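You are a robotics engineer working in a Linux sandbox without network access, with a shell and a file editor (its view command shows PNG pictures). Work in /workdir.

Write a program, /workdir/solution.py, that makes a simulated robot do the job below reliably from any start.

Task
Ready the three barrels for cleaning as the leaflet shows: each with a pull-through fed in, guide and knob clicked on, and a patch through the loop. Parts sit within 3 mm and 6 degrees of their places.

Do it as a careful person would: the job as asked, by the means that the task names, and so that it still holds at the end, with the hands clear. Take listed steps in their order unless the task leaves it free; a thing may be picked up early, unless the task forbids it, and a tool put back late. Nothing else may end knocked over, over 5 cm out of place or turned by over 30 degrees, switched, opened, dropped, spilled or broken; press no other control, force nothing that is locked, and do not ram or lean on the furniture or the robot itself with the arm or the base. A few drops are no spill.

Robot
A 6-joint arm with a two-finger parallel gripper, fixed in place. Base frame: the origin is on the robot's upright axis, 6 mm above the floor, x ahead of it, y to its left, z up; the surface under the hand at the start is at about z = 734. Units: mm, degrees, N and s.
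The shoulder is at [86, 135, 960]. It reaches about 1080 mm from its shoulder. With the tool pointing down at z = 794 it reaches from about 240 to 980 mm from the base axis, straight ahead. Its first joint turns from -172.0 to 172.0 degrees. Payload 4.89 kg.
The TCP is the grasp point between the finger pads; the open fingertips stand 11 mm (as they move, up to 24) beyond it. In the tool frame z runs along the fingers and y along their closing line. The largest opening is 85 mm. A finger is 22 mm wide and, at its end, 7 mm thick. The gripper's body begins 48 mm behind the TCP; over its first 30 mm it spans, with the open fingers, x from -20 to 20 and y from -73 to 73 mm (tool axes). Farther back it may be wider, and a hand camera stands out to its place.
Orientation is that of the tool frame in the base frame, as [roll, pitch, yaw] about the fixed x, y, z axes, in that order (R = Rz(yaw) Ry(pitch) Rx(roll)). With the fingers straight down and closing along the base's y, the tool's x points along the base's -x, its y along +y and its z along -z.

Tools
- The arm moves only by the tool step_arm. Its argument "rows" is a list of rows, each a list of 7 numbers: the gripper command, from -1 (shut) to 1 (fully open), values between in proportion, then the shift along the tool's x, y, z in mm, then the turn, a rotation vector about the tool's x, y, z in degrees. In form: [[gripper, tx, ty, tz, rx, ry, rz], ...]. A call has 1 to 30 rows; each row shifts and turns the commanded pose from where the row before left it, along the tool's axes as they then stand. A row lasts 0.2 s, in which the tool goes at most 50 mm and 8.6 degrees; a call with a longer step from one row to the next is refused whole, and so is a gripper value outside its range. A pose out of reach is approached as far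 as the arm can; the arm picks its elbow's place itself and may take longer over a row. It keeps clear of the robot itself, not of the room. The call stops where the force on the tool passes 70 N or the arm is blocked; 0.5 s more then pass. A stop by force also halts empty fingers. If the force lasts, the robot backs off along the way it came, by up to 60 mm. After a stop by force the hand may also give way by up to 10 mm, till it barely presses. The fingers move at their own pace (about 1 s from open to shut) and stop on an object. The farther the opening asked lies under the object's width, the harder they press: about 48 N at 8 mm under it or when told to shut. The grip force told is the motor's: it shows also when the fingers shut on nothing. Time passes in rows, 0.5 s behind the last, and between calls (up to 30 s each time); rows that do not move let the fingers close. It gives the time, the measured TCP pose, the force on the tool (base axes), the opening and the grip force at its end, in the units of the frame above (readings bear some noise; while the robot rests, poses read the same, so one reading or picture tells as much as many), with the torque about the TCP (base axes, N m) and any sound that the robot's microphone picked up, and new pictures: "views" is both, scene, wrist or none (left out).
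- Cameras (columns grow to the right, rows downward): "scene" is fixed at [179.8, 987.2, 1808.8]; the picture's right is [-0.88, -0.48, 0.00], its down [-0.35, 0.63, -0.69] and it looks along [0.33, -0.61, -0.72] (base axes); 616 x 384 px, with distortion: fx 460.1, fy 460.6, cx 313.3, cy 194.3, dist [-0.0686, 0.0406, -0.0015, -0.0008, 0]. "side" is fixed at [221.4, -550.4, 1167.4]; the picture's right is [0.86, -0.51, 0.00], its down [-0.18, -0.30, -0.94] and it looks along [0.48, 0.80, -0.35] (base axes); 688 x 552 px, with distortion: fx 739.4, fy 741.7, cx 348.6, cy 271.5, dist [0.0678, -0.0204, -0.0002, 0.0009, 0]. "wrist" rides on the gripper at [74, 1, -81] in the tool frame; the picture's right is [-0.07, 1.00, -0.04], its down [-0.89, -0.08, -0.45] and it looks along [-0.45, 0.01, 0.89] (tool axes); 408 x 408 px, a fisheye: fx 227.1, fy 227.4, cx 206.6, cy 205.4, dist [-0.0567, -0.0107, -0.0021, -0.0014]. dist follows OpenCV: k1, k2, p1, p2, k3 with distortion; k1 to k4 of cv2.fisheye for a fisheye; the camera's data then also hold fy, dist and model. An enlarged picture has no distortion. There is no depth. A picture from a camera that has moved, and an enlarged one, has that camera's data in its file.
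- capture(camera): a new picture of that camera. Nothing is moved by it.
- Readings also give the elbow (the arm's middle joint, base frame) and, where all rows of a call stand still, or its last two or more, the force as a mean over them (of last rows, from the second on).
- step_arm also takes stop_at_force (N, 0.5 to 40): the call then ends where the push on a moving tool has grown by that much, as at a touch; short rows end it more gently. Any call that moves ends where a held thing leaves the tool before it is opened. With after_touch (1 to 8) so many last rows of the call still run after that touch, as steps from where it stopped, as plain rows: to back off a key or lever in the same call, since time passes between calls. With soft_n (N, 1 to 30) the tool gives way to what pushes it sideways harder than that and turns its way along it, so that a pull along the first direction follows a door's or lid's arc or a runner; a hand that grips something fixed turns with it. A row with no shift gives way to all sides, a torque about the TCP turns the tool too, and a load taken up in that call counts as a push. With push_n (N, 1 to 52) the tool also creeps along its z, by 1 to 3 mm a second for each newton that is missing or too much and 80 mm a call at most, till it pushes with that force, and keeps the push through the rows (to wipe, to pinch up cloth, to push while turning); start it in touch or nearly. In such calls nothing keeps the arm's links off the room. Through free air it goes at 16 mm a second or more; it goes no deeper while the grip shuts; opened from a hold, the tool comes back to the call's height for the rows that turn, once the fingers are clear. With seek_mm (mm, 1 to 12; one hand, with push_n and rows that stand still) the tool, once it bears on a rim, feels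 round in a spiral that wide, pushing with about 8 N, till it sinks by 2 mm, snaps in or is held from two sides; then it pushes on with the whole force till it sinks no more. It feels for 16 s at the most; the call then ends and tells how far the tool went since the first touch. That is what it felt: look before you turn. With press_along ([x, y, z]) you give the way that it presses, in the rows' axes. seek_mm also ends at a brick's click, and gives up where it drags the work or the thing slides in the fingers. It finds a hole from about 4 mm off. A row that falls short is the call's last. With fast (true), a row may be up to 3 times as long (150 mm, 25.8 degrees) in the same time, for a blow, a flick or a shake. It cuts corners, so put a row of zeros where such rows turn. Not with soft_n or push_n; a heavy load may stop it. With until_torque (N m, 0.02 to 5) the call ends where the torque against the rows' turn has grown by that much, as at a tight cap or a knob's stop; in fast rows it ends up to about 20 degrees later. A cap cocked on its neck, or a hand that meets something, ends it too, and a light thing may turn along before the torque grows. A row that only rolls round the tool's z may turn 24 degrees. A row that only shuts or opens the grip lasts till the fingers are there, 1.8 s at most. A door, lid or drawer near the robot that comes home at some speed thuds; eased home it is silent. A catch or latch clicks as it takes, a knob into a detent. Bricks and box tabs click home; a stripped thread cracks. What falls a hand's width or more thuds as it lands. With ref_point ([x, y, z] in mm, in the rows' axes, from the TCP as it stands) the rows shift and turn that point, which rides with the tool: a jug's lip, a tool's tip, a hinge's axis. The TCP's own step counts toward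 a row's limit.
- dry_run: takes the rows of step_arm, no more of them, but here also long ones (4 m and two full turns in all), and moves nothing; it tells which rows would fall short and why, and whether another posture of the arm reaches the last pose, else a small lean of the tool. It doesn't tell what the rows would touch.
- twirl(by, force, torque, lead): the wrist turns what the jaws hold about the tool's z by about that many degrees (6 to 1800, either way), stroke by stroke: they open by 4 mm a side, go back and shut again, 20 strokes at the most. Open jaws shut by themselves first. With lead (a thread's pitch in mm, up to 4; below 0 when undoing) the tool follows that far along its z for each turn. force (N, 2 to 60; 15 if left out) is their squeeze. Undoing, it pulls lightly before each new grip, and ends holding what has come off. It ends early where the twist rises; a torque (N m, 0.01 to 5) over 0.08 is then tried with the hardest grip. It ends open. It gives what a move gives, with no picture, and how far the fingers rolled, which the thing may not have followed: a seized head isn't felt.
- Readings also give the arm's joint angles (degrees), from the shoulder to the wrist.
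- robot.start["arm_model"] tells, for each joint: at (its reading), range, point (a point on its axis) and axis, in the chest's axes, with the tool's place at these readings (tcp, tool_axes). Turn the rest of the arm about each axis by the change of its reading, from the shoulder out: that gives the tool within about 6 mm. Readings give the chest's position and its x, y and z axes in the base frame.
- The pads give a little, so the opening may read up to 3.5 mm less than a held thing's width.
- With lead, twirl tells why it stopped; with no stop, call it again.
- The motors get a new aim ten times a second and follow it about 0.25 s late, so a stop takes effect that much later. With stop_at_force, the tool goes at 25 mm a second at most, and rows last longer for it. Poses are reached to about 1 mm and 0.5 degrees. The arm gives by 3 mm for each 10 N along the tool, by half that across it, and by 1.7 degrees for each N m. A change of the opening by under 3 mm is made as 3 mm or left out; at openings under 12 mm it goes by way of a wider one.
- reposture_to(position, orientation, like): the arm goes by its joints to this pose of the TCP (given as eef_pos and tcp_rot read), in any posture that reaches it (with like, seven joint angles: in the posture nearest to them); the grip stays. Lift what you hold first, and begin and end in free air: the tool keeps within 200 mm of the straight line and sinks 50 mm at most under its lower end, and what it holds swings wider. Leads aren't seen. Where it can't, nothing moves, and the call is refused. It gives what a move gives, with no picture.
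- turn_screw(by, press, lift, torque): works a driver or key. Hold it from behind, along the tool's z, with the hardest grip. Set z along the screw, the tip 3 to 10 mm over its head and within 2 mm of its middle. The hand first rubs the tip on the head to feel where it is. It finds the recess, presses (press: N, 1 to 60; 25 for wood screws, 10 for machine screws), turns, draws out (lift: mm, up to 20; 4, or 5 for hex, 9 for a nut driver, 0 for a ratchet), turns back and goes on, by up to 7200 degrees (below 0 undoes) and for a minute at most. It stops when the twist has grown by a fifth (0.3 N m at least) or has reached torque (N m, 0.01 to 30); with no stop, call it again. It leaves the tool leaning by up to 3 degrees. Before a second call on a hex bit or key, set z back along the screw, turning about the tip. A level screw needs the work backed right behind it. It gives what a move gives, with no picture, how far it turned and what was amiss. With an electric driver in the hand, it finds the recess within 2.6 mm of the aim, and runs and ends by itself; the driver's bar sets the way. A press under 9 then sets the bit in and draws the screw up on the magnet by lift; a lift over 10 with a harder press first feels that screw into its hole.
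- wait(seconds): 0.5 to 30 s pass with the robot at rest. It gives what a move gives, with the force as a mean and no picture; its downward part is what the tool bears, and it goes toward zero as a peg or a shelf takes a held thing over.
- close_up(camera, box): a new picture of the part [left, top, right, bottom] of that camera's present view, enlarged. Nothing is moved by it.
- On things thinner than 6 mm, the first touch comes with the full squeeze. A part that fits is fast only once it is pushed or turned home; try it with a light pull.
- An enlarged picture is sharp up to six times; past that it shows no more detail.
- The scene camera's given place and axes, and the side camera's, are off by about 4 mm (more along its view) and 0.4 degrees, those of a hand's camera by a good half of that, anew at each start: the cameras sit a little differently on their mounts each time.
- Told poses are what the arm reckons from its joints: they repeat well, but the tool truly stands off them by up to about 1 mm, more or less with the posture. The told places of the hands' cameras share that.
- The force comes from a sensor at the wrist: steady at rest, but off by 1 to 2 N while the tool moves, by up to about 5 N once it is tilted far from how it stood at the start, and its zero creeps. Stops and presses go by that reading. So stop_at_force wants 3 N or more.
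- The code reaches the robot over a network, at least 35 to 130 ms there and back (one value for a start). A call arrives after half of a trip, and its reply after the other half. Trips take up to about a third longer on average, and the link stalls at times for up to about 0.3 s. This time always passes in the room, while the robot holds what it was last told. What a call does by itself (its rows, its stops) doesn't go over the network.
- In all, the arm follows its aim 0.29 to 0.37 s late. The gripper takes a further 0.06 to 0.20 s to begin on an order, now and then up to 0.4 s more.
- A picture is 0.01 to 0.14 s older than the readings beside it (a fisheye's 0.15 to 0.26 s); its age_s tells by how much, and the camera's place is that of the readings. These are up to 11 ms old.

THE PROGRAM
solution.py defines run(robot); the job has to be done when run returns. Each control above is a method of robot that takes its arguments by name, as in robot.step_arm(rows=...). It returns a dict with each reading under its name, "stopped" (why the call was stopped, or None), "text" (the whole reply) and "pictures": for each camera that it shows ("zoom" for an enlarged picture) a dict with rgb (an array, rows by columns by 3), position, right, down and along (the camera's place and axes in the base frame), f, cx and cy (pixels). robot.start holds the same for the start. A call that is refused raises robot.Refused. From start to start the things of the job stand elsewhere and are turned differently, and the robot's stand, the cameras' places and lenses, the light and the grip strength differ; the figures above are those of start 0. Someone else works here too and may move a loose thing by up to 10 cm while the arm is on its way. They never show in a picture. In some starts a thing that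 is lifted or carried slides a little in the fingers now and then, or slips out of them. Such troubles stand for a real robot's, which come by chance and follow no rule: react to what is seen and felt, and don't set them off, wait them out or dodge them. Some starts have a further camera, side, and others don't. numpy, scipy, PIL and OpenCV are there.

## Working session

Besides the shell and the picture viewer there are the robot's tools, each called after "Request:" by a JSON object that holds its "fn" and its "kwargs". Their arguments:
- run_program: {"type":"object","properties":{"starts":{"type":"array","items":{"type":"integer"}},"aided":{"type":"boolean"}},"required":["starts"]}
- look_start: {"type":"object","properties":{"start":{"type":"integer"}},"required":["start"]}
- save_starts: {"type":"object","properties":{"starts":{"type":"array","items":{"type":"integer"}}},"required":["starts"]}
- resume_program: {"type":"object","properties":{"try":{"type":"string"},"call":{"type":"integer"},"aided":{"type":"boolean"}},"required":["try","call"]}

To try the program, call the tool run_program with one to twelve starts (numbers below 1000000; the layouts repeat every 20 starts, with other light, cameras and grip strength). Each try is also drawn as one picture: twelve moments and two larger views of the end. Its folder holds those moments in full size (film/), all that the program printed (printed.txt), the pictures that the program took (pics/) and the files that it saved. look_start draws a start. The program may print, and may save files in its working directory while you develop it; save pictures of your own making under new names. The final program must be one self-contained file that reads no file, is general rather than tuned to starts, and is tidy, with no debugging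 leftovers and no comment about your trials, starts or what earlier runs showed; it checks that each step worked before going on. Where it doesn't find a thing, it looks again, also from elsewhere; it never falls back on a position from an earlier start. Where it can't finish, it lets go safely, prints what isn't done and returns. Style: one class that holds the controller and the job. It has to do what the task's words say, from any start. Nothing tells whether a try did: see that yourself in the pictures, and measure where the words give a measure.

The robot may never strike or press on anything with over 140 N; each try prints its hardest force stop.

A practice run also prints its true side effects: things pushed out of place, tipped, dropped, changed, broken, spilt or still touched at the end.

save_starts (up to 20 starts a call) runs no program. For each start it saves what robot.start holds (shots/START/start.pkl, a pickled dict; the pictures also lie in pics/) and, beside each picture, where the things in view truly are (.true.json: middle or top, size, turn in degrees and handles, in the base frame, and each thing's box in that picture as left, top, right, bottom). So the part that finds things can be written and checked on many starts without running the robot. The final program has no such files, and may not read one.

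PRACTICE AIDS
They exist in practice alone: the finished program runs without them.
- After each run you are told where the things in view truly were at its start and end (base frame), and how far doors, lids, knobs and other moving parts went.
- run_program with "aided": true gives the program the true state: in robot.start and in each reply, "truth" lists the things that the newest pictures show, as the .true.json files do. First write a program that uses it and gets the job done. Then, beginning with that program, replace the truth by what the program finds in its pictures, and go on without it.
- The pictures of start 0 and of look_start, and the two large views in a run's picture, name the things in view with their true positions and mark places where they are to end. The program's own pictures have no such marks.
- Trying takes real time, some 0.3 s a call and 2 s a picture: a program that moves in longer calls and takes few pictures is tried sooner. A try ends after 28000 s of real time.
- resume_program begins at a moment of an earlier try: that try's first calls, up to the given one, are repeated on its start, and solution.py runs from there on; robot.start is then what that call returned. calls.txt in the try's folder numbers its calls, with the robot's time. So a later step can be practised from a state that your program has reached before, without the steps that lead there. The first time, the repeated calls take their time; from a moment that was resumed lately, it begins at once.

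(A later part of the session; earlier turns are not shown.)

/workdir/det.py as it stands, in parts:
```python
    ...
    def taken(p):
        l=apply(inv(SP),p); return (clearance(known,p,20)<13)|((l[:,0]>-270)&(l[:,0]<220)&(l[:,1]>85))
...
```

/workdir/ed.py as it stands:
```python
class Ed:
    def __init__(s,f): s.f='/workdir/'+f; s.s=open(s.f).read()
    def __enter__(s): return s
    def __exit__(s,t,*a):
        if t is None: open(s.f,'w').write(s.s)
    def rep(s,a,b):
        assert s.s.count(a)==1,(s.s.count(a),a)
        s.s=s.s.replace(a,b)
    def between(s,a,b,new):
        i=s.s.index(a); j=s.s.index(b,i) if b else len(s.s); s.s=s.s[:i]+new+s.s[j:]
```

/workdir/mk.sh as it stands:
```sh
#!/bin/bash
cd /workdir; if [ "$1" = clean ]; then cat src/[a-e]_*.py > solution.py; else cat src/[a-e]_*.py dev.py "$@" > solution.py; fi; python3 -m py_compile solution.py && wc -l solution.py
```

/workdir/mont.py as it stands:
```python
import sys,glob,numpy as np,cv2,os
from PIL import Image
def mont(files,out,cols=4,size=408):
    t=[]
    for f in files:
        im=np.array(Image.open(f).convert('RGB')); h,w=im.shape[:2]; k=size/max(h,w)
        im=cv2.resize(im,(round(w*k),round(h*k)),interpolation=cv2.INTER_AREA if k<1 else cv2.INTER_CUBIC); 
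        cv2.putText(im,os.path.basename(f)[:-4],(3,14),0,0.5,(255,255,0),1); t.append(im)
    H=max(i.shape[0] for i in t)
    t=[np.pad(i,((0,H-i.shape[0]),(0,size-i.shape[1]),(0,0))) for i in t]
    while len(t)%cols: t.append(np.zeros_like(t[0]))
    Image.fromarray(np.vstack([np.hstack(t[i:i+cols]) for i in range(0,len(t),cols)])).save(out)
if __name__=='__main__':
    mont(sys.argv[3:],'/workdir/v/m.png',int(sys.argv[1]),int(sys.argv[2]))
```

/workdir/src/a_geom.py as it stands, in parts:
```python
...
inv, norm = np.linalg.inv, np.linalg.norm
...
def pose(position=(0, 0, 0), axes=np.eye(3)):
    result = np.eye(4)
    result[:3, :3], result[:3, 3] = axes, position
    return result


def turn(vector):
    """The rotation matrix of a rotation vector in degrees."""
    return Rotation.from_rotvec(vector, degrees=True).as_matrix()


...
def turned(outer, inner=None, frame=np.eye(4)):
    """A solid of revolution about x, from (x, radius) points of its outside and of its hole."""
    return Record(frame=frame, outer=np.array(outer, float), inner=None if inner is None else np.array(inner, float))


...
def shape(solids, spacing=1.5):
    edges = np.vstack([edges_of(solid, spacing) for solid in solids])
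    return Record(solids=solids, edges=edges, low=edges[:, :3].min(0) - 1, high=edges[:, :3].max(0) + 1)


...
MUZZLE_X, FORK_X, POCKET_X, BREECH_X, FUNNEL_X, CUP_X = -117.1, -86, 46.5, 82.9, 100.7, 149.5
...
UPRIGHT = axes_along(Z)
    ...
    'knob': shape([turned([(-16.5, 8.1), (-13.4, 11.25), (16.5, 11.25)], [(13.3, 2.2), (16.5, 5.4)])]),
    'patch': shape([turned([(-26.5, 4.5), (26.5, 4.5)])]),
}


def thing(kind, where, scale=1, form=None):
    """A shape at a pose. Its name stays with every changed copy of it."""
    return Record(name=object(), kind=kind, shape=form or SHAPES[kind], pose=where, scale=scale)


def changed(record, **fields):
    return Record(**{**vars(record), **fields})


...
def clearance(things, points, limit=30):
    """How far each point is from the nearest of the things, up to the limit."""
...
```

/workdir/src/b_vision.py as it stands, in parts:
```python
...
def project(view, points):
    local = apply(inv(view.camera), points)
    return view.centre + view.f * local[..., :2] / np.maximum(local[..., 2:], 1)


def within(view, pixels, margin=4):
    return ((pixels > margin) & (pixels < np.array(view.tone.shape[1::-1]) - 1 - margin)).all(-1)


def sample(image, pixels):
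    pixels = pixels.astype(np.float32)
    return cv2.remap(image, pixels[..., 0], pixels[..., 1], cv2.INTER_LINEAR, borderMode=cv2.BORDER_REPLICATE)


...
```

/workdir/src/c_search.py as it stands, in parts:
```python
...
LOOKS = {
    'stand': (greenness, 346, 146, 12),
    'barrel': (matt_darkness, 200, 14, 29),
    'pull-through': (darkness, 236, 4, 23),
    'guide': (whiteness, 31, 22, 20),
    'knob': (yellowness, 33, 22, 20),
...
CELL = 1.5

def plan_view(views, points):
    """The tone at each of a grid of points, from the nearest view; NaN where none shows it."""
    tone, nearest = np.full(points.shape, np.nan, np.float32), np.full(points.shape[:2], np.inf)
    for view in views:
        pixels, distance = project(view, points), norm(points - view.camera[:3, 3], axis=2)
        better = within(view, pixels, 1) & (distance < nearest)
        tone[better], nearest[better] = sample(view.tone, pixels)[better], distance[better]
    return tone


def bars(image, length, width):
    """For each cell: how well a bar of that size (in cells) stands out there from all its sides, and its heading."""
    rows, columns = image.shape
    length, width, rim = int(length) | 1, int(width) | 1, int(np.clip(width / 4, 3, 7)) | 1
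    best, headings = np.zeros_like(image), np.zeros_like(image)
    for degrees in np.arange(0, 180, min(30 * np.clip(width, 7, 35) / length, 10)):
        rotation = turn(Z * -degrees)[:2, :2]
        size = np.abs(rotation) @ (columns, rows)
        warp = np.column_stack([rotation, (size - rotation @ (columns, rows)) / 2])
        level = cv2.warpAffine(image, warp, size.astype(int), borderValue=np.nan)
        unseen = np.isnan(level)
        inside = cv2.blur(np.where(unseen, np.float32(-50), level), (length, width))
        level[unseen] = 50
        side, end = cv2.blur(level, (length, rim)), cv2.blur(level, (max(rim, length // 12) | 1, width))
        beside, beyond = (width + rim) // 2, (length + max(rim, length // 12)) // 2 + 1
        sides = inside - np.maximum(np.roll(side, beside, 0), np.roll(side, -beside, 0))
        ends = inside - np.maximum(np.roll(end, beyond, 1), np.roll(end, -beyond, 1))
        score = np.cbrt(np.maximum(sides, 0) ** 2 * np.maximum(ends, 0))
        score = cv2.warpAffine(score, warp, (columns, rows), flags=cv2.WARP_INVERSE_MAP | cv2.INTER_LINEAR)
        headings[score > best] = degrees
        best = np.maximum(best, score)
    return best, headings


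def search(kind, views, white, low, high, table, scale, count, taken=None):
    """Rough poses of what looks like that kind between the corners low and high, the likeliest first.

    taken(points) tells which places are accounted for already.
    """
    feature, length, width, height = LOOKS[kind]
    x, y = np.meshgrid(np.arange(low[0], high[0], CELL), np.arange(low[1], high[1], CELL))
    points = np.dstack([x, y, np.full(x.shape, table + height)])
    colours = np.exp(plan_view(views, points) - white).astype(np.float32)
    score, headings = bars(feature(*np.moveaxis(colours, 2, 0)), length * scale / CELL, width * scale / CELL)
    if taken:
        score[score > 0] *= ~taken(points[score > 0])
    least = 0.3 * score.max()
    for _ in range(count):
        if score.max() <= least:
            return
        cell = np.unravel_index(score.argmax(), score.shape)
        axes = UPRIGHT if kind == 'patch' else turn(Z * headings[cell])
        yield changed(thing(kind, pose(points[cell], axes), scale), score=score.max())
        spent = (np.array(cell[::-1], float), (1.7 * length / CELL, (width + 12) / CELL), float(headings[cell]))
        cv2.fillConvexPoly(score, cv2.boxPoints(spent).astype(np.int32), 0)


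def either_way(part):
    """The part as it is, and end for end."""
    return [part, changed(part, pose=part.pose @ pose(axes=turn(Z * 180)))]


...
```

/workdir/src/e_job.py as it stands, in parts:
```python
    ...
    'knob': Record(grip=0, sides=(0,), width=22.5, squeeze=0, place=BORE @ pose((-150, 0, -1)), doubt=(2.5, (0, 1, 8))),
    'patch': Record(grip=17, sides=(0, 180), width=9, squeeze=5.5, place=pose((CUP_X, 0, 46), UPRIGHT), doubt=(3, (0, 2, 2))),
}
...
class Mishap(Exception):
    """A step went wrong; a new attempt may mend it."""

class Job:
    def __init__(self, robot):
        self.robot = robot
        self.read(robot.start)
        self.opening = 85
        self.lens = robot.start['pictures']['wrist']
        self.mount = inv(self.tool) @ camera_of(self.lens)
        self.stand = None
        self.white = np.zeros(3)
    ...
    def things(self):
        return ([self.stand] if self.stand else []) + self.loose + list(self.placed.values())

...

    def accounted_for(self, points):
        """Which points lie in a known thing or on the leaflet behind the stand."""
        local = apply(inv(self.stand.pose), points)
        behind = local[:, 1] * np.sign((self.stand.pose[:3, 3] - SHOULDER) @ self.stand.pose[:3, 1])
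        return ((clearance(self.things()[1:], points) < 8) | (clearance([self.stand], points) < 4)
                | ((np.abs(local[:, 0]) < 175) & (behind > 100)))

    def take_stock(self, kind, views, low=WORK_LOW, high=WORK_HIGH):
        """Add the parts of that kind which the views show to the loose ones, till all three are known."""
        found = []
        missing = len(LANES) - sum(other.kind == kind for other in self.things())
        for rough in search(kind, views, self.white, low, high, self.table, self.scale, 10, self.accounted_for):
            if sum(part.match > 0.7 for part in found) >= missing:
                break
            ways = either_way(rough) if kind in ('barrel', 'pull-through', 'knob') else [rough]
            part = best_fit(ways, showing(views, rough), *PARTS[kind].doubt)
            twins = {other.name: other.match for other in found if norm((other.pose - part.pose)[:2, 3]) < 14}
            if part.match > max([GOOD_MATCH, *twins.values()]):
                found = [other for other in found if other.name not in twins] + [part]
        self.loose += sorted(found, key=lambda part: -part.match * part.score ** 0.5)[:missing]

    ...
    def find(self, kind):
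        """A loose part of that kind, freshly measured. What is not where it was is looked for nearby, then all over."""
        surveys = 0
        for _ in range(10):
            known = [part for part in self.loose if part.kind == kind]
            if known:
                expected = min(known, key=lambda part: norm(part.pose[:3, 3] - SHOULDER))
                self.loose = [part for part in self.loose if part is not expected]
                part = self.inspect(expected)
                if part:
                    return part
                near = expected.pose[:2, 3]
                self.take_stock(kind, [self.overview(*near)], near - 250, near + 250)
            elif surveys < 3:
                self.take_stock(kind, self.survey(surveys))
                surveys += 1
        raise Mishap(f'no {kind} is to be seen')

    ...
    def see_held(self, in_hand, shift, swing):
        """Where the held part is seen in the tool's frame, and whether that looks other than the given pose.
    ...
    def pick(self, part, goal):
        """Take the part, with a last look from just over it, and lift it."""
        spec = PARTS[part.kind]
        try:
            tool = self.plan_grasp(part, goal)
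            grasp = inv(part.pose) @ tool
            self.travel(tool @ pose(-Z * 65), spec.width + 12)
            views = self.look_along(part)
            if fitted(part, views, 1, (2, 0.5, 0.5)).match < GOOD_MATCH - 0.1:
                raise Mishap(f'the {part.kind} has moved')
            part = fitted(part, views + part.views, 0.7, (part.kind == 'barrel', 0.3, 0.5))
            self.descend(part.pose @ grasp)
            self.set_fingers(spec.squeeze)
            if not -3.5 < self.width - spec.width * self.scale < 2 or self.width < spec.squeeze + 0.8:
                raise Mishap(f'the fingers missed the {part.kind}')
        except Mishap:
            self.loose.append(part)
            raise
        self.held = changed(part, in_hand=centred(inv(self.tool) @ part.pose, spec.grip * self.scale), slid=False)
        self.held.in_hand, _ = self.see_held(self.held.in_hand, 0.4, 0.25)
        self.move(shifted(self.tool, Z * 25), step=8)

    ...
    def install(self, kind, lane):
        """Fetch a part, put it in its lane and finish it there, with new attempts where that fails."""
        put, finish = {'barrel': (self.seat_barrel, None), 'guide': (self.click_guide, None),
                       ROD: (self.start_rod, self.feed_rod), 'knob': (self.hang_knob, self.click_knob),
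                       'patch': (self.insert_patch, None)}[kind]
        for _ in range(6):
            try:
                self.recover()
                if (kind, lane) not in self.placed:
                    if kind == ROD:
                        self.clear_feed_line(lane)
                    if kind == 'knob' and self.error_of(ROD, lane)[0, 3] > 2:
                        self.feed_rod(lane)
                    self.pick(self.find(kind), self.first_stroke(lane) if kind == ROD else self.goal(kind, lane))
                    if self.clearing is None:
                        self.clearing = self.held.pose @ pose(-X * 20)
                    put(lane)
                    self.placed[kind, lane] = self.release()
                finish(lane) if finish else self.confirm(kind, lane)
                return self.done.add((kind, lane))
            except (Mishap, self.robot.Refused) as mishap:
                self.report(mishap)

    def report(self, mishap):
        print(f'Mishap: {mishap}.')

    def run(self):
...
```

```bash
cd /workdir && cat runs/034*/log.txt | grep -v -e ' lane True' | cut -c1-150 | head -130
```

```text
  0    0 ===== knob 52.9
  5  664 inspect knob [835.6 -27.9 750.2] ['0.64', '0.49'] by [ 0.1  0.  -0.5] [ 0.  -0.3 -0.5] err [-0.4  0.1 -0.8] d001_ins
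  5  664  grasp [ 0.   0.  17.8] tilt 0 roll -23 stretch 664 room 9.6  0.0s
 12  678  held 0.69  w 23.2 [-0.6  0.2 -0.2] [ 0.   0.2 -0.2] err [-0.2  0.1 -1. ] d002_held
 17  685  tip True 0.82 [-0.5  0.1 -0. ] roll -0 err [-1.5  0.2 -0.4] knob [-10.1  -4.8  69.8] d004_rod
 19  687  held 0.69  w 23.2 [-1.1  0.   1.5] [ 0.  -0.  -0.4] err [-0.1  0.3 -0.7] d005_held
 21  690  held 0.66  w 23.2 [-1.1  0.   1.4] [ 0.  -0.  -0.2] err [ 0.5  0.4 -0.8] d006_held
 27  703  neck 11.8 err [-0.6 -0.2 -2.6] knob [-2.5 -0.2 -1.8] [-1 -1 -1  1  1  1  1  6 11 11 11 10  8 11 11 13] d007_neck
 33  711  neck 11.1 err [ 0.3 -0.7 -0.6]  [-2  1  1  1  1  1  1  8  8  8  8  8  8  8  9  9] d009_neck
 34  711  knob depth 11.9 0.73 [-2.5 -0.1 -0.7] [ 0.  -3.   0.4]
 42  727     heard: snap [0.6, -0.8, 6.3]
 49  734  neck 9.7 err [-0.6 -0.3 -0.5]  [-2  1  1  1  1  1  6  9  9  9  9  9  9  8  8  8] d011_neck
 50  734  knob depth 14.1 0.78 [ 1.1  0.8 -0.2] [ 0.  -0.1 -0.4]
 53  739  loop True 0.52 [ 0.2 -0.1  0. ] roll -21 err [-0.4 -0.3 -0.3]  d013_rod
 53  739 ===== knob 0
 57  750 inspect knob [892.4 -16.2 750.2] ['0.66', '0.53'] by [-0.5 -0.2 -0.5] [-0.  -0.6  0.7] err [ 0.4 -0.2 -0.8] d014_ins
 57  750  grasp [ 0.  -0.  17.8] tilt 0 roll -22 stretch 722 room 8.9  0.0s
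 65  766  held 0.65  w 22.8 [-0.1  0.4  0. ] [ 0.   0.1 -0.6] err [-0.3  0.3 -1. ] d015_held
 70  772  tip True 0.85 [-1.1 -0.4 -0. ] roll -0 err [-1.3  1.1 -0.4] knob [-10.3  -1.5  69.4] d017_rod
 72  774  held 0.69  w 22.8 [-1.   0.1  1.3] [ 0.  -0.1 -0.3] err [-0.8  0.6 -1.4] d018_held
 74  777  held 0.68  w 22.8 [-0.9 -0.   1.2] [ 0.  -0.1 -0.1] err [-0.1  0.6 -0.8] d019_held
 79  788  neck 10.5 err [-0.9 -0.3 -1.6] knob [-1.8 -0.8 -1.7] [-1 -1  1  1  1  1  1 11 11 11 10  9  7 11 12 13] d020_neck
 85  796  neck 11.1 err [-1.3 -0.1 -0.6]  [-2  1  1  1  1  1  1 10 10 10 10 10 15 15 15 15] d022_neck
 86  796  knob depth 12.3 0.65 [-2.1 -0.3 -0.1] [-0.  -6.6 -1.4]
 95  813     heard: snap [0.8, -0.5, 8.2]
102  821  neck 9.3 err [-1.5  0.1 -0.5]  [-2  1  1  1  1  1  9 10  9 15 15 15 15 15 15 15] d024_neck
103  821  knob depth 14.1 0.79 [ 1.6 -0.2 -0. ] [-0.  -0.5  0.3]
106  826  loop True 0.54 [ 0.6  0.5 -0.1] roll -21 err [ 0.1  0.3 -0.5]  d026_rod
106  826 ===== knob -52.9
122  848 stock knob [910.7 364.3 756.2] 0.57
126  858 inspect knob [908.7 364.6 757.8] ['0.20', '0.16'] by [-0.3 -2.   1.6] [-0.   0.1 -5.1] err [  5.7   3.6 -19.2] d027_ins
128  862 stock knob [849.8 365.6 752.6] 0.85
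132  872 inspect knob [848.  362.9 752.7] ['0.14', '0.07'] by [ 2.7 -1.8  0.1] [ 0.   0.3 -0.3] err [  1.   -0.1 -24.3] d028_ins
134  876 stock knob [850.7 364.8 752.5] 0.81
138  886 inspect knob [848.4 362.2 751.6] ['0.18', '0.12'] by [ 2.7 -2.2 -1. ] [-0.   0.2 -1.3] err [  1.4  -0.8 -25.4] d029_ins
140  890 stock knob [910.4 363.1 752.5] 0.78
144  898 inspect knob [907.9 361.1 751.5] ['0.25', '0.20'] by [ 2.1 -2.5 -1.1] [0.  0.  0.5] err [  4.9   0.1 -25.5] d030_ins
146  902 stock knob [849.9 366.3 752.4] 0.86
150  912 inspect knob [847.2 367.2 754. ] ['0.07', '0.09'] by [-0.8 -2.7  1.5] [  -0.     0.  -176.4] err [  0.2   4.2 -23. ] d031_ins
152  916 stock knob [850.9 364.5 752. ] 0.82
156  926 inspect knob [846.5 363.1 751.7] ['0.17', '0.09'] by [-1.6  4.3 -0.4] [ 0.  -0.1 -0.1] err [ -0.5   0.1 -25.3] d032_ins
158  930 stock knob [910.4 363.1 752.4] 0.80
162  938 inspect knob [907.7 361.1 752.2] ['0.24', '0.18'] by [ 2.2 -2.7 -0.2] [ 0.  -0.2  0.1] err [  4.7   0.1 -24.8] d033_ins
164  942 stock knob [850.1 366.4 752.5] 0.85
168  952 inspect knob [846.8 363.9 749.7] ['0.15', '0.10'] by [ 2.7 -3.2 -2.7] [-0.   0.2  6.9] err [ -0.2   0.9 -27.3] d034_ins
170  956 stock knob [851.1 365.3 752.6] 0.82
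174  966 inspect knob [845.9 362.2 752.6] ['0.11', '0.14'] by [ 3.2 -5.1  0. ] [  0.   -0.  177.4] err [ -1.1  -0.8 -24.4] d035_ins
176  970 stock knob [850.9 365.3 752.5] 0.82
176  970 MISHAP no knob is to be seen
180  979 inspect knob [847.2 363.5 753.1] ['0.10', '0.09'] by [ 1.9 -3.6  0.6] [ 0.   0.2 -1.5] err [  0.2   0.5 -23.9] d036_ins
182  984 stock knob [910.4 363.4 752.4] 0.78
186  992 inspect knob [907.6 361.  751.8] ['0.26', '0.21'] by [ 2.5 -2.7 -0.6] [0.  0.1 0.8] err [  4.6  -0.  -25.2] d037_ins
188  996 stock knob [908.9 364.1 752.6] 0.82
192 1005 inspect knob [908.2 360.9 748.9] ['0.23', '0.29'] by [ 3.2 -0.5 -3.7] [  -0.     0.  -179.6] err [  5.2  -0.1 -28.1] d038_ins
194 1008 stock knob [849.8 366.  752.5] 0.85
198 1018 inspect knob [848.5 364.5 752.9] ['0.10', '0.09'] by [ 1.6 -1.3  0.4] [ 0.  -0.1 -0.1] err [  1.5   1.5 -24.1] d039_ins
200 1022 stock knob [850.5 363.  752.5] 0.84
204 1032 inspect knob [844.8 361.  754.3] ['0.16', '0.23'] by [ 2.  -5.6  1.8] [ -0.6   0.  179.1] err [ -2.2  -2.  -22.7] d040_ins
206 1036 stock knob [910.3 362.9 751.8] 0.80
210 1045 inspect knob [907.5 361.3 752.7] ['0.16', '0.24'] by [-1.7  2.7  0.8] [  -0.1    0.  -178.9] err [  4.5   0.3 -24.3] d041_ins
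212 1048 stock knob [850.1 366.5 752.5] 0.86
216 1058 inspect knob [848.7 369.4 753.3] ['0.11', '0.09'] by [-2.8 -1.4  0.9] [ 0.   0.2 -2.7] err [  1.7   6.4 -23.7] d042_ins
218 1062 stock knob [851.1 364.8 752.6] 0.82
222 1072 inspect knob [848.3 362.  750.8] ['0.17', '0.07'] by [ 2.9 -2.7 -1.7] [-0.   0.2 -2.6] err [  1.3  -1.  -26.2] d043_ins
224 1076 stock knob [851.  365.3 752.6] 0.81
228 1086 inspect knob [848.3 363.9 753.4] ['0.12', '0.09'] by [ 1.5 -2.6  0.9] [ 0.   0.4 -2.7] err [  1.3   0.9 -23.6] d044_ins
230 1090 stock knob [910.7 362.8 752.5] 0.79
234 1098 inspect knob [907.9 361.1 752.3] ['0.25', '0.22'] by [ 1.8 -2.7 -0.1] [ 0.  -0.2 -0.9] err [  4.9   0.1 -24.7] d045_ins
236 1102 stock knob [850.  366.4 752.5] 0.85
236 1102 MISHAP no knob is to be seen
240 1112 inspect knob [846.8 367.1 753. ] ['0.09', '0.10'] by [-0.5 -3.2  0.6] [  -0.1    0.  -176.8] err [ -0.2   4.1 -24. ] d046_ins
242 1116 stock knob [850.8 364.9 752.5] 0.82
246 1126 inspect knob [845.5 363.5 751. ] ['0.16', '0.17'] by [ 1.5 -5.3 -1.5] [  0.1  -0.  178. ] err [ -1.5   0.5 -26. ] d047_ins
248 1130 stock knob [850.9 368.4 752.7] 0.79
252 1139 inspect knob [846.7 370.2 749.6] ['0.09', '0.11'] by [ 1.5  4.3 -3. ] [  -0.2    0.  -175. ] err [ -0.3   7.2 -27.4] d048_ins
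254 1143 stock knob [850.7 364.7 752.5] 0.82
258 1153 inspect knob [846.9 362.7 752.1] ['0.16', '0.08'] by [ 2.1 -3.8 -0.4] [0.  0.1 3.8] err [ -0.1  -0.3 -24.9] d049_ins
260 1157 stock knob [850.5 363.1 752.6] 0.85
264 1167 inspect knob [845.3 361.4 754.8] ['0.13', '0.23'] by [ 1.7 -5.2  2.2] [  0.2  -0.  176.6] err [ -1.7  -1.6 -22.2] d050_ins
266 1171 stock knob [851.5 368.  752.6] 0.83
270 1180 inspect knob [847.4 369.7 750.8] ['0.09', '0.15'] by [ 1.4  4.2 -1.8] [   0.1   -0.  -177.6] err [  0.4   6.7 -26.2] d051_ins
272 1184 stock knob [851.1 363.7 752.2] 0.81
276 1193 inspect knob [845.4 363.1 751.5] ['0.17', '0.11'] by [-0.9  5.6 -0.7] [ 0.  -0.1  2. ] err [ -1.6   0.1 -25.5] d052_ins
278 1197 stock knob [850.8 365.3 752.6] 0.81
282 1207 inspect knob [847.1 362.6 751.6] ['0.19', '0.16'] by [ 2.9 -3.7 -1. ] [0.  0.3 2.8] err [  0.1  -0.4 -25.4] d053_ins
284 1211 stock knob [910.7 363.1 752.4] 0.79
288 1220 inspect knob [907.4 361.1 752. ] ['0.25', '0.21'] by [ 2.2 -3.2 -0.3] [ 0.  -0.2  0.5] err [  4.4   0.1 -25. ] d054_ins
290 1224 stock knob [850.  366.6 752.4] 0.85
294 1233 inspect knob [846.9 365.4 751.3] ['0.09', '0.10'] by [ 1.3 -3.  -1.1] [  -0.1    0.  -176.9] err [ -0.1   2.4 -25.7] d055_ins
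296 1238 stock knob [850.9 364.6 752.5] 0.83
296 1238 MISHAP no knob is to be seen
300 1247 inspect knob [846.1 362.7 751.7] ['0.14', '0.16'] by [ 2.  -4.7 -0.8] [  0.1  -0.  176.8] err [ -0.9  -0.3 -25.3] d056_ins
302 1251 stock knob [910.3 362.8 752.4] 0.78
306 1260 inspect knob [907.9 361.2 752.6] ['0.23', '0.19'] by [ 1.7 -2.3  0.1] [ 0.   0.  -1.1] err [  4.9   0.2 -24.4] d057_ins
308 1264 stock knob [849.7 366.1 752.5] 0.86
312 1274 inspect knob [847.9 361.9 750.8] ['0.20', '0.07'] by [ 4.3 -1.6 -1.7] [ 0.   0.6 -0.2] err [  0.9  -1.1 -26.2] d058_ins
314 1278 stock knob [910.7 363.  752.4] 0.80
318 1286 inspect knob [908.  362.  750.9] ['0.25', '0.17'] by [ 1.1 -2.7 -1.5] [0.  0.2 0.3] err [  5.    1.  -26.1] d059_ins
320 1290 stock knob [909.  364.1 752.5] 0.83
324 1299 inspect knob [907.5 364.2 754.7] ['0.22', '0.21'] by [-0.1 -1.5  2.2] [-0.   0.1  0.4] err [  4.5   3.2 -22.3] d060_ins
326 1303 stock knob [849.9 366.1 752.5] 0.85
330 1312 inspect knob [848.6 362.6 752.2] ['0.12', '0.08'] by [ 3.6 -1.2 -0.3] [0.  0.3 1.9] err [  1.6  -0.4 -24.8] d061_ins
332 1317 stock knob [851.1 364.9 752.6] 0.82
336 1326 inspect knob [847.4 362.3 752. ] ['0.16', '0.14'] by [ 2.6 -3.6 -0.6] [-0.  -0.1  1. ] err [  0.4  -0.7 -25. ] d062_ins
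338 1330 stock knob [910.8 362.8 752. ] 0.78
342 1339 inspect knob [907.7 361.6 753. ] ['0.22', '0.23'] by [-1.4  3.1  1. ] [ -0.1   0.  179. ] err [  4.7   0.6 -24. ] d063_ins
344 1343 stock knob [909.2 363.9 752.6] 0.82
348 1352 inspect knob [907.8 361.7 751.5] ['0.25', '0.21'] by [ 2.3 -1.3 -1.1] [ 0.  -0.   0.7] err [  4.8   0.7 -25.5] d064_ins
350 1355 stock knob [849.9 366.7 752.6] 0.85
354 1365 inspect knob [847.8 364.1 749. ] ['0.11', '0.20'] by [ 2.7 -2.1 -3.5] [ -0.4   0.  176.7] err [  0.8   1.1 -28. ] d065_ins
356 1369 stock knob [851.2 368.7 752.6] 0.81
356 1369 MISHAP no knob is to be seen
360 1379 inspect knob [846.6 372.3 749.2] ['0.13', '0.11'] by [ 3.3  4.8 -3.4] [0.  0.  4.9] err [ -0.4   9.3 -27.8] d066_ins
362 1382 stock knob [850.7 364.3 752.3] 0.82
366 1392 inspect knob [846.8 363.2 751.3] ['0.14', '0.18'] by [ 1.3 -3.9 -0.9] [  0.3  -0.  177.5] err [ -0.2   0.2 -25.7] d067_ins
368 1396 stock knob [910.6 363.6 752.5] 0.80
372 1405 inspect knob [907.9 361.  752.4] ['0.25', '0.18'] by [ 2.7 -2.6 -0.2] [ 0.   0.1 -0.8] err [  4.9   0.  -24.6] d068_ins
374 1408 stock knob [849.7 366.2 752.5] 0.85
378 1418 inspect knob [847.8 363.8 753.5] ['0.12', '0.10'] by [ 2.5 -1.8  1. ] [0.  0.5 3.7] err [  0.8   0.8 -23.5] d069_ins
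380 1422 stock knob [850.8 364.4 752.7] 0.81
384 1432 inspect knob [848.2 362.1 751. ] ['0.18', '0.07'] by [ 2.4 -2.6 -1.7] [ 0.   0.1 -2.4] err [  1.2  -0.9 -26. ] d070_ins
386 1436 stock knob [910.4 363.  752.6] 0.80
390 1445 inspect knob [907.5 361.4 752.1] ['0.23', '0.20'] by [ 1.7 -2.8 -0.4] [0.  0.  0.5] err [  4.5   0.4 -24.9] d071_ins
392 1448 stock knob [849.8 366.4 752.5] 0.86
396 1458 inspect knob [848.5 365.6 751.6] ['0.09', '0.10'] by [ 0.8 -1.3 -0.9] [  0.1  -0.  177.8] err [  1.5   2.6 -25.4] d072_ins
398 1463 stock knob [851.2 365.3 752.5] 0.82
402 1472 inspect knob [848.2 362.1 751.4] ['0.17', '0.12'] by [ 3.2 -2.9 -1.1] [-0.   0.3 -1.4] err [  1.2  -0.9 -25.6] d073_ins
404 1476 stock knob [910.7 363.4 752.4] 0.80
408 1485 inspect knob [907.7 361.  752.2] ['0.26', '0.21'] by [ 2.6 -2.9 -0.3] [ 0.  -0.1  0.2] err [  4.7  -0.  -24.8] d074_ins
410 1489 stock knob [909.1 364.2 752.5] 0.83
```

```bash
cd /workdir && grep -A60 '===== patch 52.9' runs/034*/log.txt | cut -c1-150 | head -24; awk '$1>=484 && $1<=506' runs/034*/moves.txt | cut -c1-140; ls runs/016_start0 | head -20; cat off.py
```

```text
476 1637 ===== patch 52.9
480 1645 inspect patch [695.4 -39.9 765.8] ['0.75'] by [-0.6  0.2  0.4] [ 0.   0.5 -0.2] err [ 0.4  0.1 -2.2] d086_ins
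480 1645  grasp [ 0.   0.  35.8] tilt 0 roll 36 stretch 528 room 10.0  0.0s
486 1653  held 0.48  w 7.2 [-0.4 -0.9 -0.2] [ 0.9 -0.  -0. ] err [-0.4 -0.  -2.3] d087_held
490 1658  lane True 0.57 0.28 0.32 0.38 [-0.5  0.3  0. ] [0.  0.  0.1] barrel [0.4 0.5] d088_lane
492 1660  held 0.56  w 7.2 [-1.  0.  1.] [-0.2 -0.2  0. ] err [-0.9 -0.3 -2.4] d089_held
494 1662  held 0.56  w 7.2 [-0.8  0.1  0.8] [-0.3 -0.2  0. ] err [-0.8 -0.5 -2.1] d090_held
500 1671  held 0.55  w 7.2 [ 2.1 -0.1 -0.9] [ 0.1  2.9 -0. ] err [-0.3 -0.2 -1.7] d091_held
506 1680 inspect patch [890.2  54.  777.5] ['0.78'] by [-2.4 -0.2 -1.2] [-0.  -0.  -0.1] err [ 0.2  1.  -1.5] d092_ins
506 1680 AT patch 52.9 [-2.4 -0.2 -1.2] [-0.  -0.  -0.1]
506 1680 ===== patch 0
510 1687 inspect patch [ 711.6 -110.4  766.2] ['0.77'] by [-3.  -0.4  0.9] [0.  0.1 0.4] err [-0.4  0.6 -1.8] d093_ins
510 1687  grasp [ 0.   0.  35.8] tilt 0 roll 39 stretch 553 room 10.0  0.0s
518 1697  held 0.45  w 7.2 [-0.1  1.   0. ] [-0.2 -0.   0. ] err [-0.4  0.5 -1.8] d094_held
522 1703  lane True 0.65 0.26 0.33 0.66 [0.2 0.4 0. ] [ 0.  0. -0.] barrel [-0.3 -0. ] d095_lane
524 1704  held 0.54 SLID w 7.2 [-1.2 -0.   0.8] [ 0.2 -1.3  0. ] err [ 0.8  0.9 -1.1] d096_held
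526 1707  held 0.60  w 7.2 [-0.4  0.2  0.3] [0.6 0.4 0. ] err [ 1.2 -0.2 -1.9] d097_held
530 1713  held 0.54 SLID w 7.2 [-0.2  0.2 -0.1] [0.7 0.3 0. ] err [ 1.5  0.6 -2.3] d098_held
536 1722 inspect patch [833.9  55.1 777.6] ['0.75'] by [-2.3  1.7 -0.3] [ 0.  -0.1  0. ] err [-0.1  0.1 -1.4] d099_ins
536 1722 AT patch 0 [-2.3  1.7 -0.3] [ 0.  -0.1  0. ]
484 [695.8, -40.1, 801.4] [-179.8, 0.5, 128.0] F [0.7, -0.7, 0.4] M [0.12, 0.09, -0.02] w 20.5 2 
485 [695.8, -40.1, 801.4] [-179.8, 0.5, 128.0] F [0.57, -0.85, 0.24] M [0.15, 0.03, -0.02] w 7.2 3 
487 [695.8, -39.8, 826.9] [-179.8, 0.6, 128.0] F [0.4, -1.0, -0.3] M [0.14, 0.02, -0.02] w 7.2 4 
488 [695.3, -39.8, 873.9] [-179.8, 0.6, 128.0] F [0.4, -0.7, 0.0] M [0.12, 0.02, -0.02] w 7.2 2 
489 [916.0, 36.3, 873.4] [179.1, 0.3, 127.5] F [0.79, -0.99, 0.22] M [0.17, 0.01, -0.02] w 7.2 8 
491 [890.3, 53.0, 875.1] [179.0, 0.3, 128.0] F [0.31, -0.99, -0.05] M [0.2, 0.02, 0.01] w 7.2 3 
493 [890.5, 52.8, 855.4] [179.1, 0.3, 127.5] F [0.48, -1.07, 0.45] M [0.16, 0.05, -0.01] w 7.2 5 6
495 [890.9, 53.9, 851.8] [179.1, 0.3, 127.5] F [0.3, -1.0, 0.3] M [0.16, 0.02, 0.0] w 7.2 2 
496 [890.4, 52.9, 850.5] [179.1, 0.3, 128.0] F [0.3, -0.8, 0.3] M [0.12, 0.03, -0.01] w 7.2 2 
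497 [889.5, 53.3, 851.6] [179.1, 0.3, 128.0] F [0.4, -1.1, 0.3] M [0.17, 0.01, 0.0] w 7.2 2 
498 [890.0, 52.9, 817.9] [179.1, 0.3, 127.5] F [0.6, -1.1, 0.5] M [0.16, 0.06, 0.0] w 7.2 12 6
499 [890.0, 53.1, 815.8] [179.1, 0.3, 127.5] F [0.56, -1.2, 0.16] M [0.18, 0.06, 0.0] w 7.2 5 6
501 [890.0, 53.1, 815.8] [179.1, 0.3, 127.5] F [0.54, -1.2, 0.21] M [0.19, 0.05, 0.0] w 19.4 3 
502 [890.2, 53.0, 845.8] [179.1, 0.3, 127.5] F [0.2, -1.0, -0.5] M [0.16, -0.01, -0.01] w 19.4 2 
503 [874.1, 67.0, 906.0] [-180.0, -0.3, 133.5] F [0.46, -0.66, 0.25] M [0.05, 0.03, -0.01] w 84.7 7 
505 [878.5, 35.1, 905.8] [-180.0, -0.2, -126.2] F [0.43, -0.68, 0.1] M [0.13, 0.01, -0.01] w 84.7 15 
calls.txt
film
film.png
pads.pkl
pads.png
pics
printed.txt
solution.py
st0.pkl
st0.png
st1.pkl
st1.png
st2.pkl
st2.png
sv0.pkl
sv0.png
sv1.pkl
sv1.png
sv2.pkl
sv2.png
import pickle, json, time, glob, sys, os
from PIL import Image
for f in sorted(glob.glob('/workdir/src/[a-e]_*.py')): exec(compile(open(f).read(),f,'exec'))
np.set_printoptions(precision=2, suppress=True, linewidth=200)
def L(f): return pickle.load(open(f,'rb'))
def V(f,corr=np.eye(4),w=None):
    z=L(f); tool=pose(z['p'],z['R'])
    v=view_of(z,camera_of(z)@corr,[] if w is None else [hand(tool,w)]); v.rgb=z['rgb']; v.tool=tool; return v
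def draw(pairs,k=2,label=None):
    ims={}
    for part,v in pairs:
        key=id(v.tone)
        if key not in ims: ims[key]=cv2.resize(v.rgb if hasattr(v,'rgb') else np.clip(np.exp(v.tone)-50,0,255).astype(np.uint8),None,fx=k,fy=k,interpolation=cv2.INTER_CUBIC)
        if part is None: continue
        p,t=visible_edges(part,v)
        for u in project(v,apply(frame_of(part),p)): cv2.circle(ims[key],tuple(int(x) for x in np.rint(((u+.5)*k-.5)*16)),16,(255,0,255),-1,cv2.LINE_AA,4)
    out=list(ims.values())
    if label: cv2.putText(out[0],label,(3,16),0,0.55,(255,0,0),2)
    return out
def show(ims,cols=2,size=None):
    size=size or ims[0].shape[1]
    ims=[cv2.resize(i,(size,round(i.shape[0]*size/i.shape[1])),interpolation=cv2.INTER_AREA) for i in ims]
    h=max(i.shape[0] for i in ims); ims=[np.pad(i,((0,h-i.shape[0]),(0,0),(0,0))) for i in ims]
    while len(ims)%cols: ims.append(ims[0]*0)
    Image.fromarray(np.vstack([np.hstack(ims[i:i+cols]) for i in range(0,len(ims),cols)])).save('/workdir/v/m.png')
STARTS=[0,2,3,5,6,8,10,11,14,15,16,19]
```

```bash
cd /workdir/runs/034_start26 && python3 ../../mont.py 4 408 d087_held.png d089_held.png d091_held.png d098_held.png; cd /workdir; python3 -c "
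import json,glob,numpy as np
for i in range(0,20,2):
    T={}
    for f in glob.glob(f'shots/{i}/pics/*.true.json'):
        d=json.load(open(f)); d=d if isinstance(d,list) else d.get('things',d)
        for t in d: T[t['name']]=t
    s=max(T['cleaning stand']['size'])/346
    print(i,'%.3f'%s,[(k[-6:],(np.array(t['size'])/s).round(1).tolist()) for k,t in sorted(T.items()) if 'stand' not in k])
print(T['pull-through'])
"
```

```text
0 0.977 [(' guide', [21.5, 22.5, 28.7]), ('barrel', [30.7, 20.5, 199.6]), ('l knob', [22.5, 22.5, 32.8]), ('hrough', [5.1, 21.5, 311.2]), (' patch', [9.2, 9.2, 53.2])]
2 1.058 [(' guide', [21.7, 22.7, 28.4]), ('barrel', [30.3, 20.8, 199.5]), ('l knob', [22.7, 22.7, 32.1]), ('hrough', [4.7, 20.8, 311.0]), (' patch', [9.5, 9.5, 52.9])]
4 0.916 [(' guide', [21.8, 22.9, 28.4]), ('barrel', [30.6, 20.7, 199.7]), ('l knob', [22.9, 22.9, 32.7]), ('hrough', [4.4, 20.7, 311.1]), (' patch', [9.8, 9.8, 53.5])]
6 1.038 [(' guide', [21.2, 22.2, 28.9]), ('barrel', [30.8, 20.2, 199.5]), ('l knob', [22.2, 22.2, 32.8]), ('hrough', [4.8, 21.2, 311.3]), (' patch', [9.6, 9.6, 53.0])]
8 0.945 [(' guide', [21.2, 22.2, 28.6]), ('barrel', [30.7, 20.1, 198.9]), ('l knob', [22.2, 22.2, 32.8]), ('hrough', [4.2, 21.2, 311.1]), (' patch', [9.5, 9.5, 52.9])]
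10 0.916 [(' guide', [20.7, 21.8, 28.4]), ('barrel', [30.6, 20.7, 199.7]), ('l knob', [21.8, 21.8, 32.7]), ('hrough', [4.4, 20.7, 311.1]), (' patch', [9.8, 9.8, 52.4])]
12 0.931 [(' guide', [21.5, 22.6, 29.0]), ('barrel', [30.1, 20.4, 199.9]), ('l knob', [22.6, 22.6, 32.2]), ('hrough', [4.3, 21.5, 311.6]), (' patch', [9.7, 9.7, 52.7])]
14 1.061 [(' guide', [21.7, 22.6, 28.3]), ('barrel', [30.2, 20.7, 199.9]), ('l knob', [22.6, 22.6, 33.0]), ('hrough', [4.7, 20.7, 311.1]), (' patch', [9.4, 9.4, 52.8])]
16 1.014 [(' guide', [21.7, 22.7, 28.6]), ('barrel', [30.6, 20.7, 200.1]), ('l knob', [22.7, 22.7, 32.5]), ('hrough', [4.9, 21.7, 311.5]), (' patch', [9.9, 9.9, 53.2])]
18 0.910 [(' guide', [20.9, 22.0, 28.6]), ('barrel', [30.8, 20.9, 199.9]), ('l knob', [22.0, 22.0, 33.0]), ('hrough', [4.4, 20.9, 310.9]), (' patch', [9.9, 9.9, 52.7])]
{'name': 'pull-through', 'centre': [658.0, 42.0, 764.0], 'size': [4.0, 19.0, 283.0], 'yaw': 170.0, 'tilt': 90, 'foot_top_z': [758.0, 769.0], 'box': [284, 168, 336, 235]}
```

View /workdir/v/m.png

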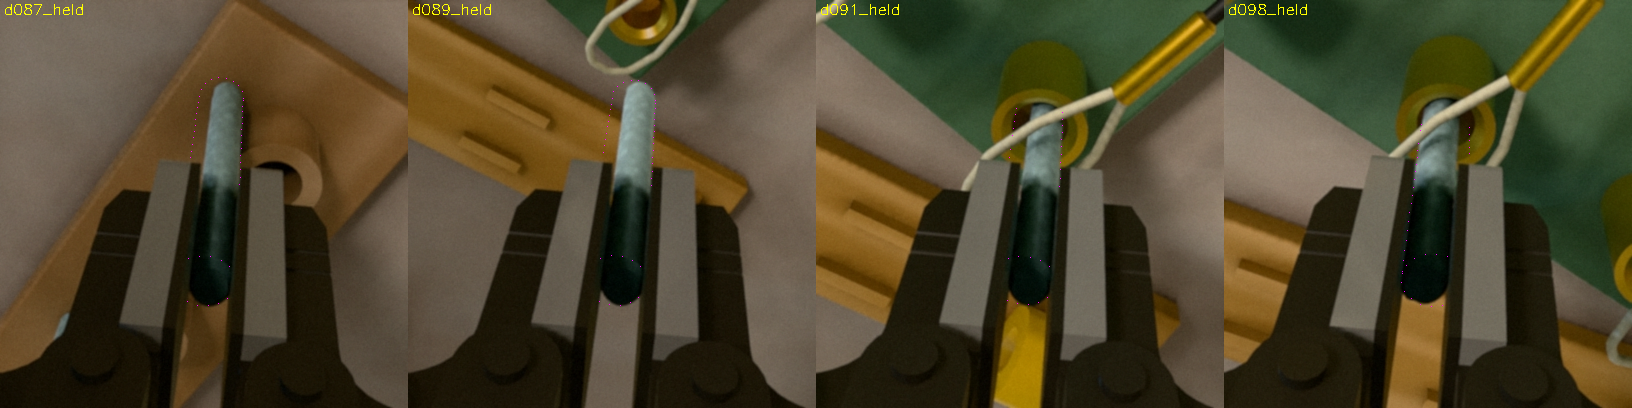

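```bash
cd /workdir && cat > e.py <<'EOF'
from ed import Ed
with Ed('src/a_geom.py') as e:
    e.rep("    'patch': shape([turned([(-26.5, 4.5), (26.5, 4.5)])]),\n}\n","    'patch': shape([turned([(-26, 4.6), (25.7, 4.6)])]),\n}\nSQUASHED_PATCH = shape([turned([(-26, 3.6), (25.7, 3.6)])])\n")
with Ed('src/c_search.py') as e:
    e.between('def plan_view','def bars','''def plan_view(views, points):
    """The tone at each of a grid of points, from the nearest view that shows it, and where that was taken from."""
    tone, eyes = np.full(points.shape, np.nan, np.float32), np.full(points.shape, 1e6)
    for view in views:
        pixels, eye = project(view, points), view.camera[:3, 3]
        better = within(view, pixels, 1) & (norm(points - eye, axis=2) < norm(points - eyes, axis=2))
        tone[better], eyes[better] = sample(view.tone, pixels)[better], eye
    return tone, eyes


''')
    e.between('def search(','def either_way','''def search(kind, views, white, low, high, table, scale, count, taken=None):
    """Rough poses of what looks like that kind between the corners low and high, the likeliest first.

    taken(point, sight) tells whether what shows along that line of sight is accounted for already.
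    """
    feature, length, width, height = LOOKS[kind]
    x, y = np.meshgrid(np.arange(low[0], high[0], CELL), np.arange(low[1], high[1], CELL))
    points = np.dstack([x, y, np.full(x.shape, table + height)])
    tone, eyes = plan_view(views, points)
    colours = np.exp(tone - white).astype(np.float32)
    score, headings = bars(feature(*np.moveaxis(colours, 2, 0)), length * scale / CELL, width * scale / CELL)
    found = []
    while len(found) < count and score.max() > (0.3 * found[0].score if found else 0):
        cell = np.unravel_index(score.argmax(), score.shape)
        sight = (eyes[cell] - points[cell]) / (eyes[cell] - points[cell])[2]
        if not (taken and taken(points[cell], sight)):
            axes = UPRIGHT if kind == 'patch' else turn(Z * headings[cell])
            found.append(changed(thing(kind, pose(points[cell], axes), scale), score=score.max(), sight=sight))
        spent = (np.array(cell[::-1], float), (1.7 * length / CELL, (width + 12) / CELL), float(headings[cell]))
        cv2.fillConvexPoly(score, cv2.boxPoints(spent).astype(np.int32), 0)
    return found


''')
with Ed('src/e_job.py') as e:
    e.between('    def accounted_for','    def take_stock','''    def accounted_for(self, point, sight):
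        """Whether a line of sight meets a known part, or what stands on the stand's plate."""
        heights = np.arange(0, 80, 2)
        line = point + np.outer(self.table + heights - point[2], sight)
        return min(clearance(self.things()[1:], line).min(), clearance([self.stand], line[heights > 17]).min()) < 3

''')
    e.rep("        self.held.in_hand, _ = self.see_held(","        if part.kind == 'patch':\n            self.held.shape = SQUASHED_PATCH\n        self.held.in_hand, _ = self.see_held(")
    e.rep("pose((CUP_X, 0, 46), UPRIGHT)","pose((CUP_X, 0, 45.3), UPRIGHT)")
    e.rep("        raise Mishap(f'no {kind} is to be seen')","        raise Failure(f'no {kind} is to be seen')")
    e.rep('''class Job:''','''class Failure(Exception):
    """A step cannot be done."""


class Job:''')
    e.rep("""                self.report(mishap)

""","""                self.report(mishap)
            except Failure as failure:
                return self.report(failure)

""")
EOF
python3 e.py; cat det.py | head -50
```

```text
from off import *
cal=L('cal.pkl'); ims=[]
NAMES={'barrel':'pistol barrel','pull-through':'pull-through','guide':'bore guide','knob':'pull knob','patch':'rolled patch'}
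for n in STARTS:
    C,SP,sc=cal[n]; d='runs/016_start%d/'%n; TT=json.load(open(d+'truth.json')); st=thing('stand',SP,sc)
    v=V(d+'st1.pkl',C); P=[(46.5+x,l+y,36) for l in LANES for x in range(-18,19,3) for y in (-13,13)]
    white=np.median(sample(v.tone,project(v,apply(frame_of(st),P))[None])[0],0); white-=white.mean()
    vs=[V(d+'sv%d.pkl'%i,C,85) for i in range(6)]; t0=time.time(); known=[st]
    def taken(p):
        l=apply(inv(SP),p); return (clearance(known,p,20)<13)|((l[:,0]>-270)&(l[:,0]<220)&(l[:,1]>85))
    for k in NAMES:
        out=''; R=[]
        for f,_ in zip(search(k,vs,white,(420,-290),(1040,720),SP[2,3],sc,taken),range(5)):
            sh={'barrel':(5,1.5,1.5),'pull-through':(5,1,1),'patch':(3,3,3)}.get(k,(2,1.5,1.5)); sw={'barrel':(1,.2,1.5),'pull-through':(20,.2,.6),'patch':(0,2,2)}.get(k,(0,1,8))
            G=[fitted(g,showing(vs,g),sh,sw) for g in either_way(f)[:2 if k in('barrel','pull-through') else 1]]; g=max(G,key=lambda g:g.match); R.append(g)
            e=min(norm(t['centre']-apply(g.pose,X*18*sc*(k=='pull-through'))+Z*5*(k=='barrel')) for t in TT if t['name']==NAMES[k])
            out+=' %.2f/%s(%s)'%(f.score,','.join('%d'%(100*g.match) for g in G),'%d'%e if e<30 else 'x')
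        known+=sorted(R,key=lambda g:-g.match*g.score)[:3]
        print(n,k[:4],out,end=' |' if k in('barrel','guide','knob') else '\n')
print(time.time()-t0)
```

```bash
cd /workdir && ./mk.sh
```

```text
1407 solution.py
```

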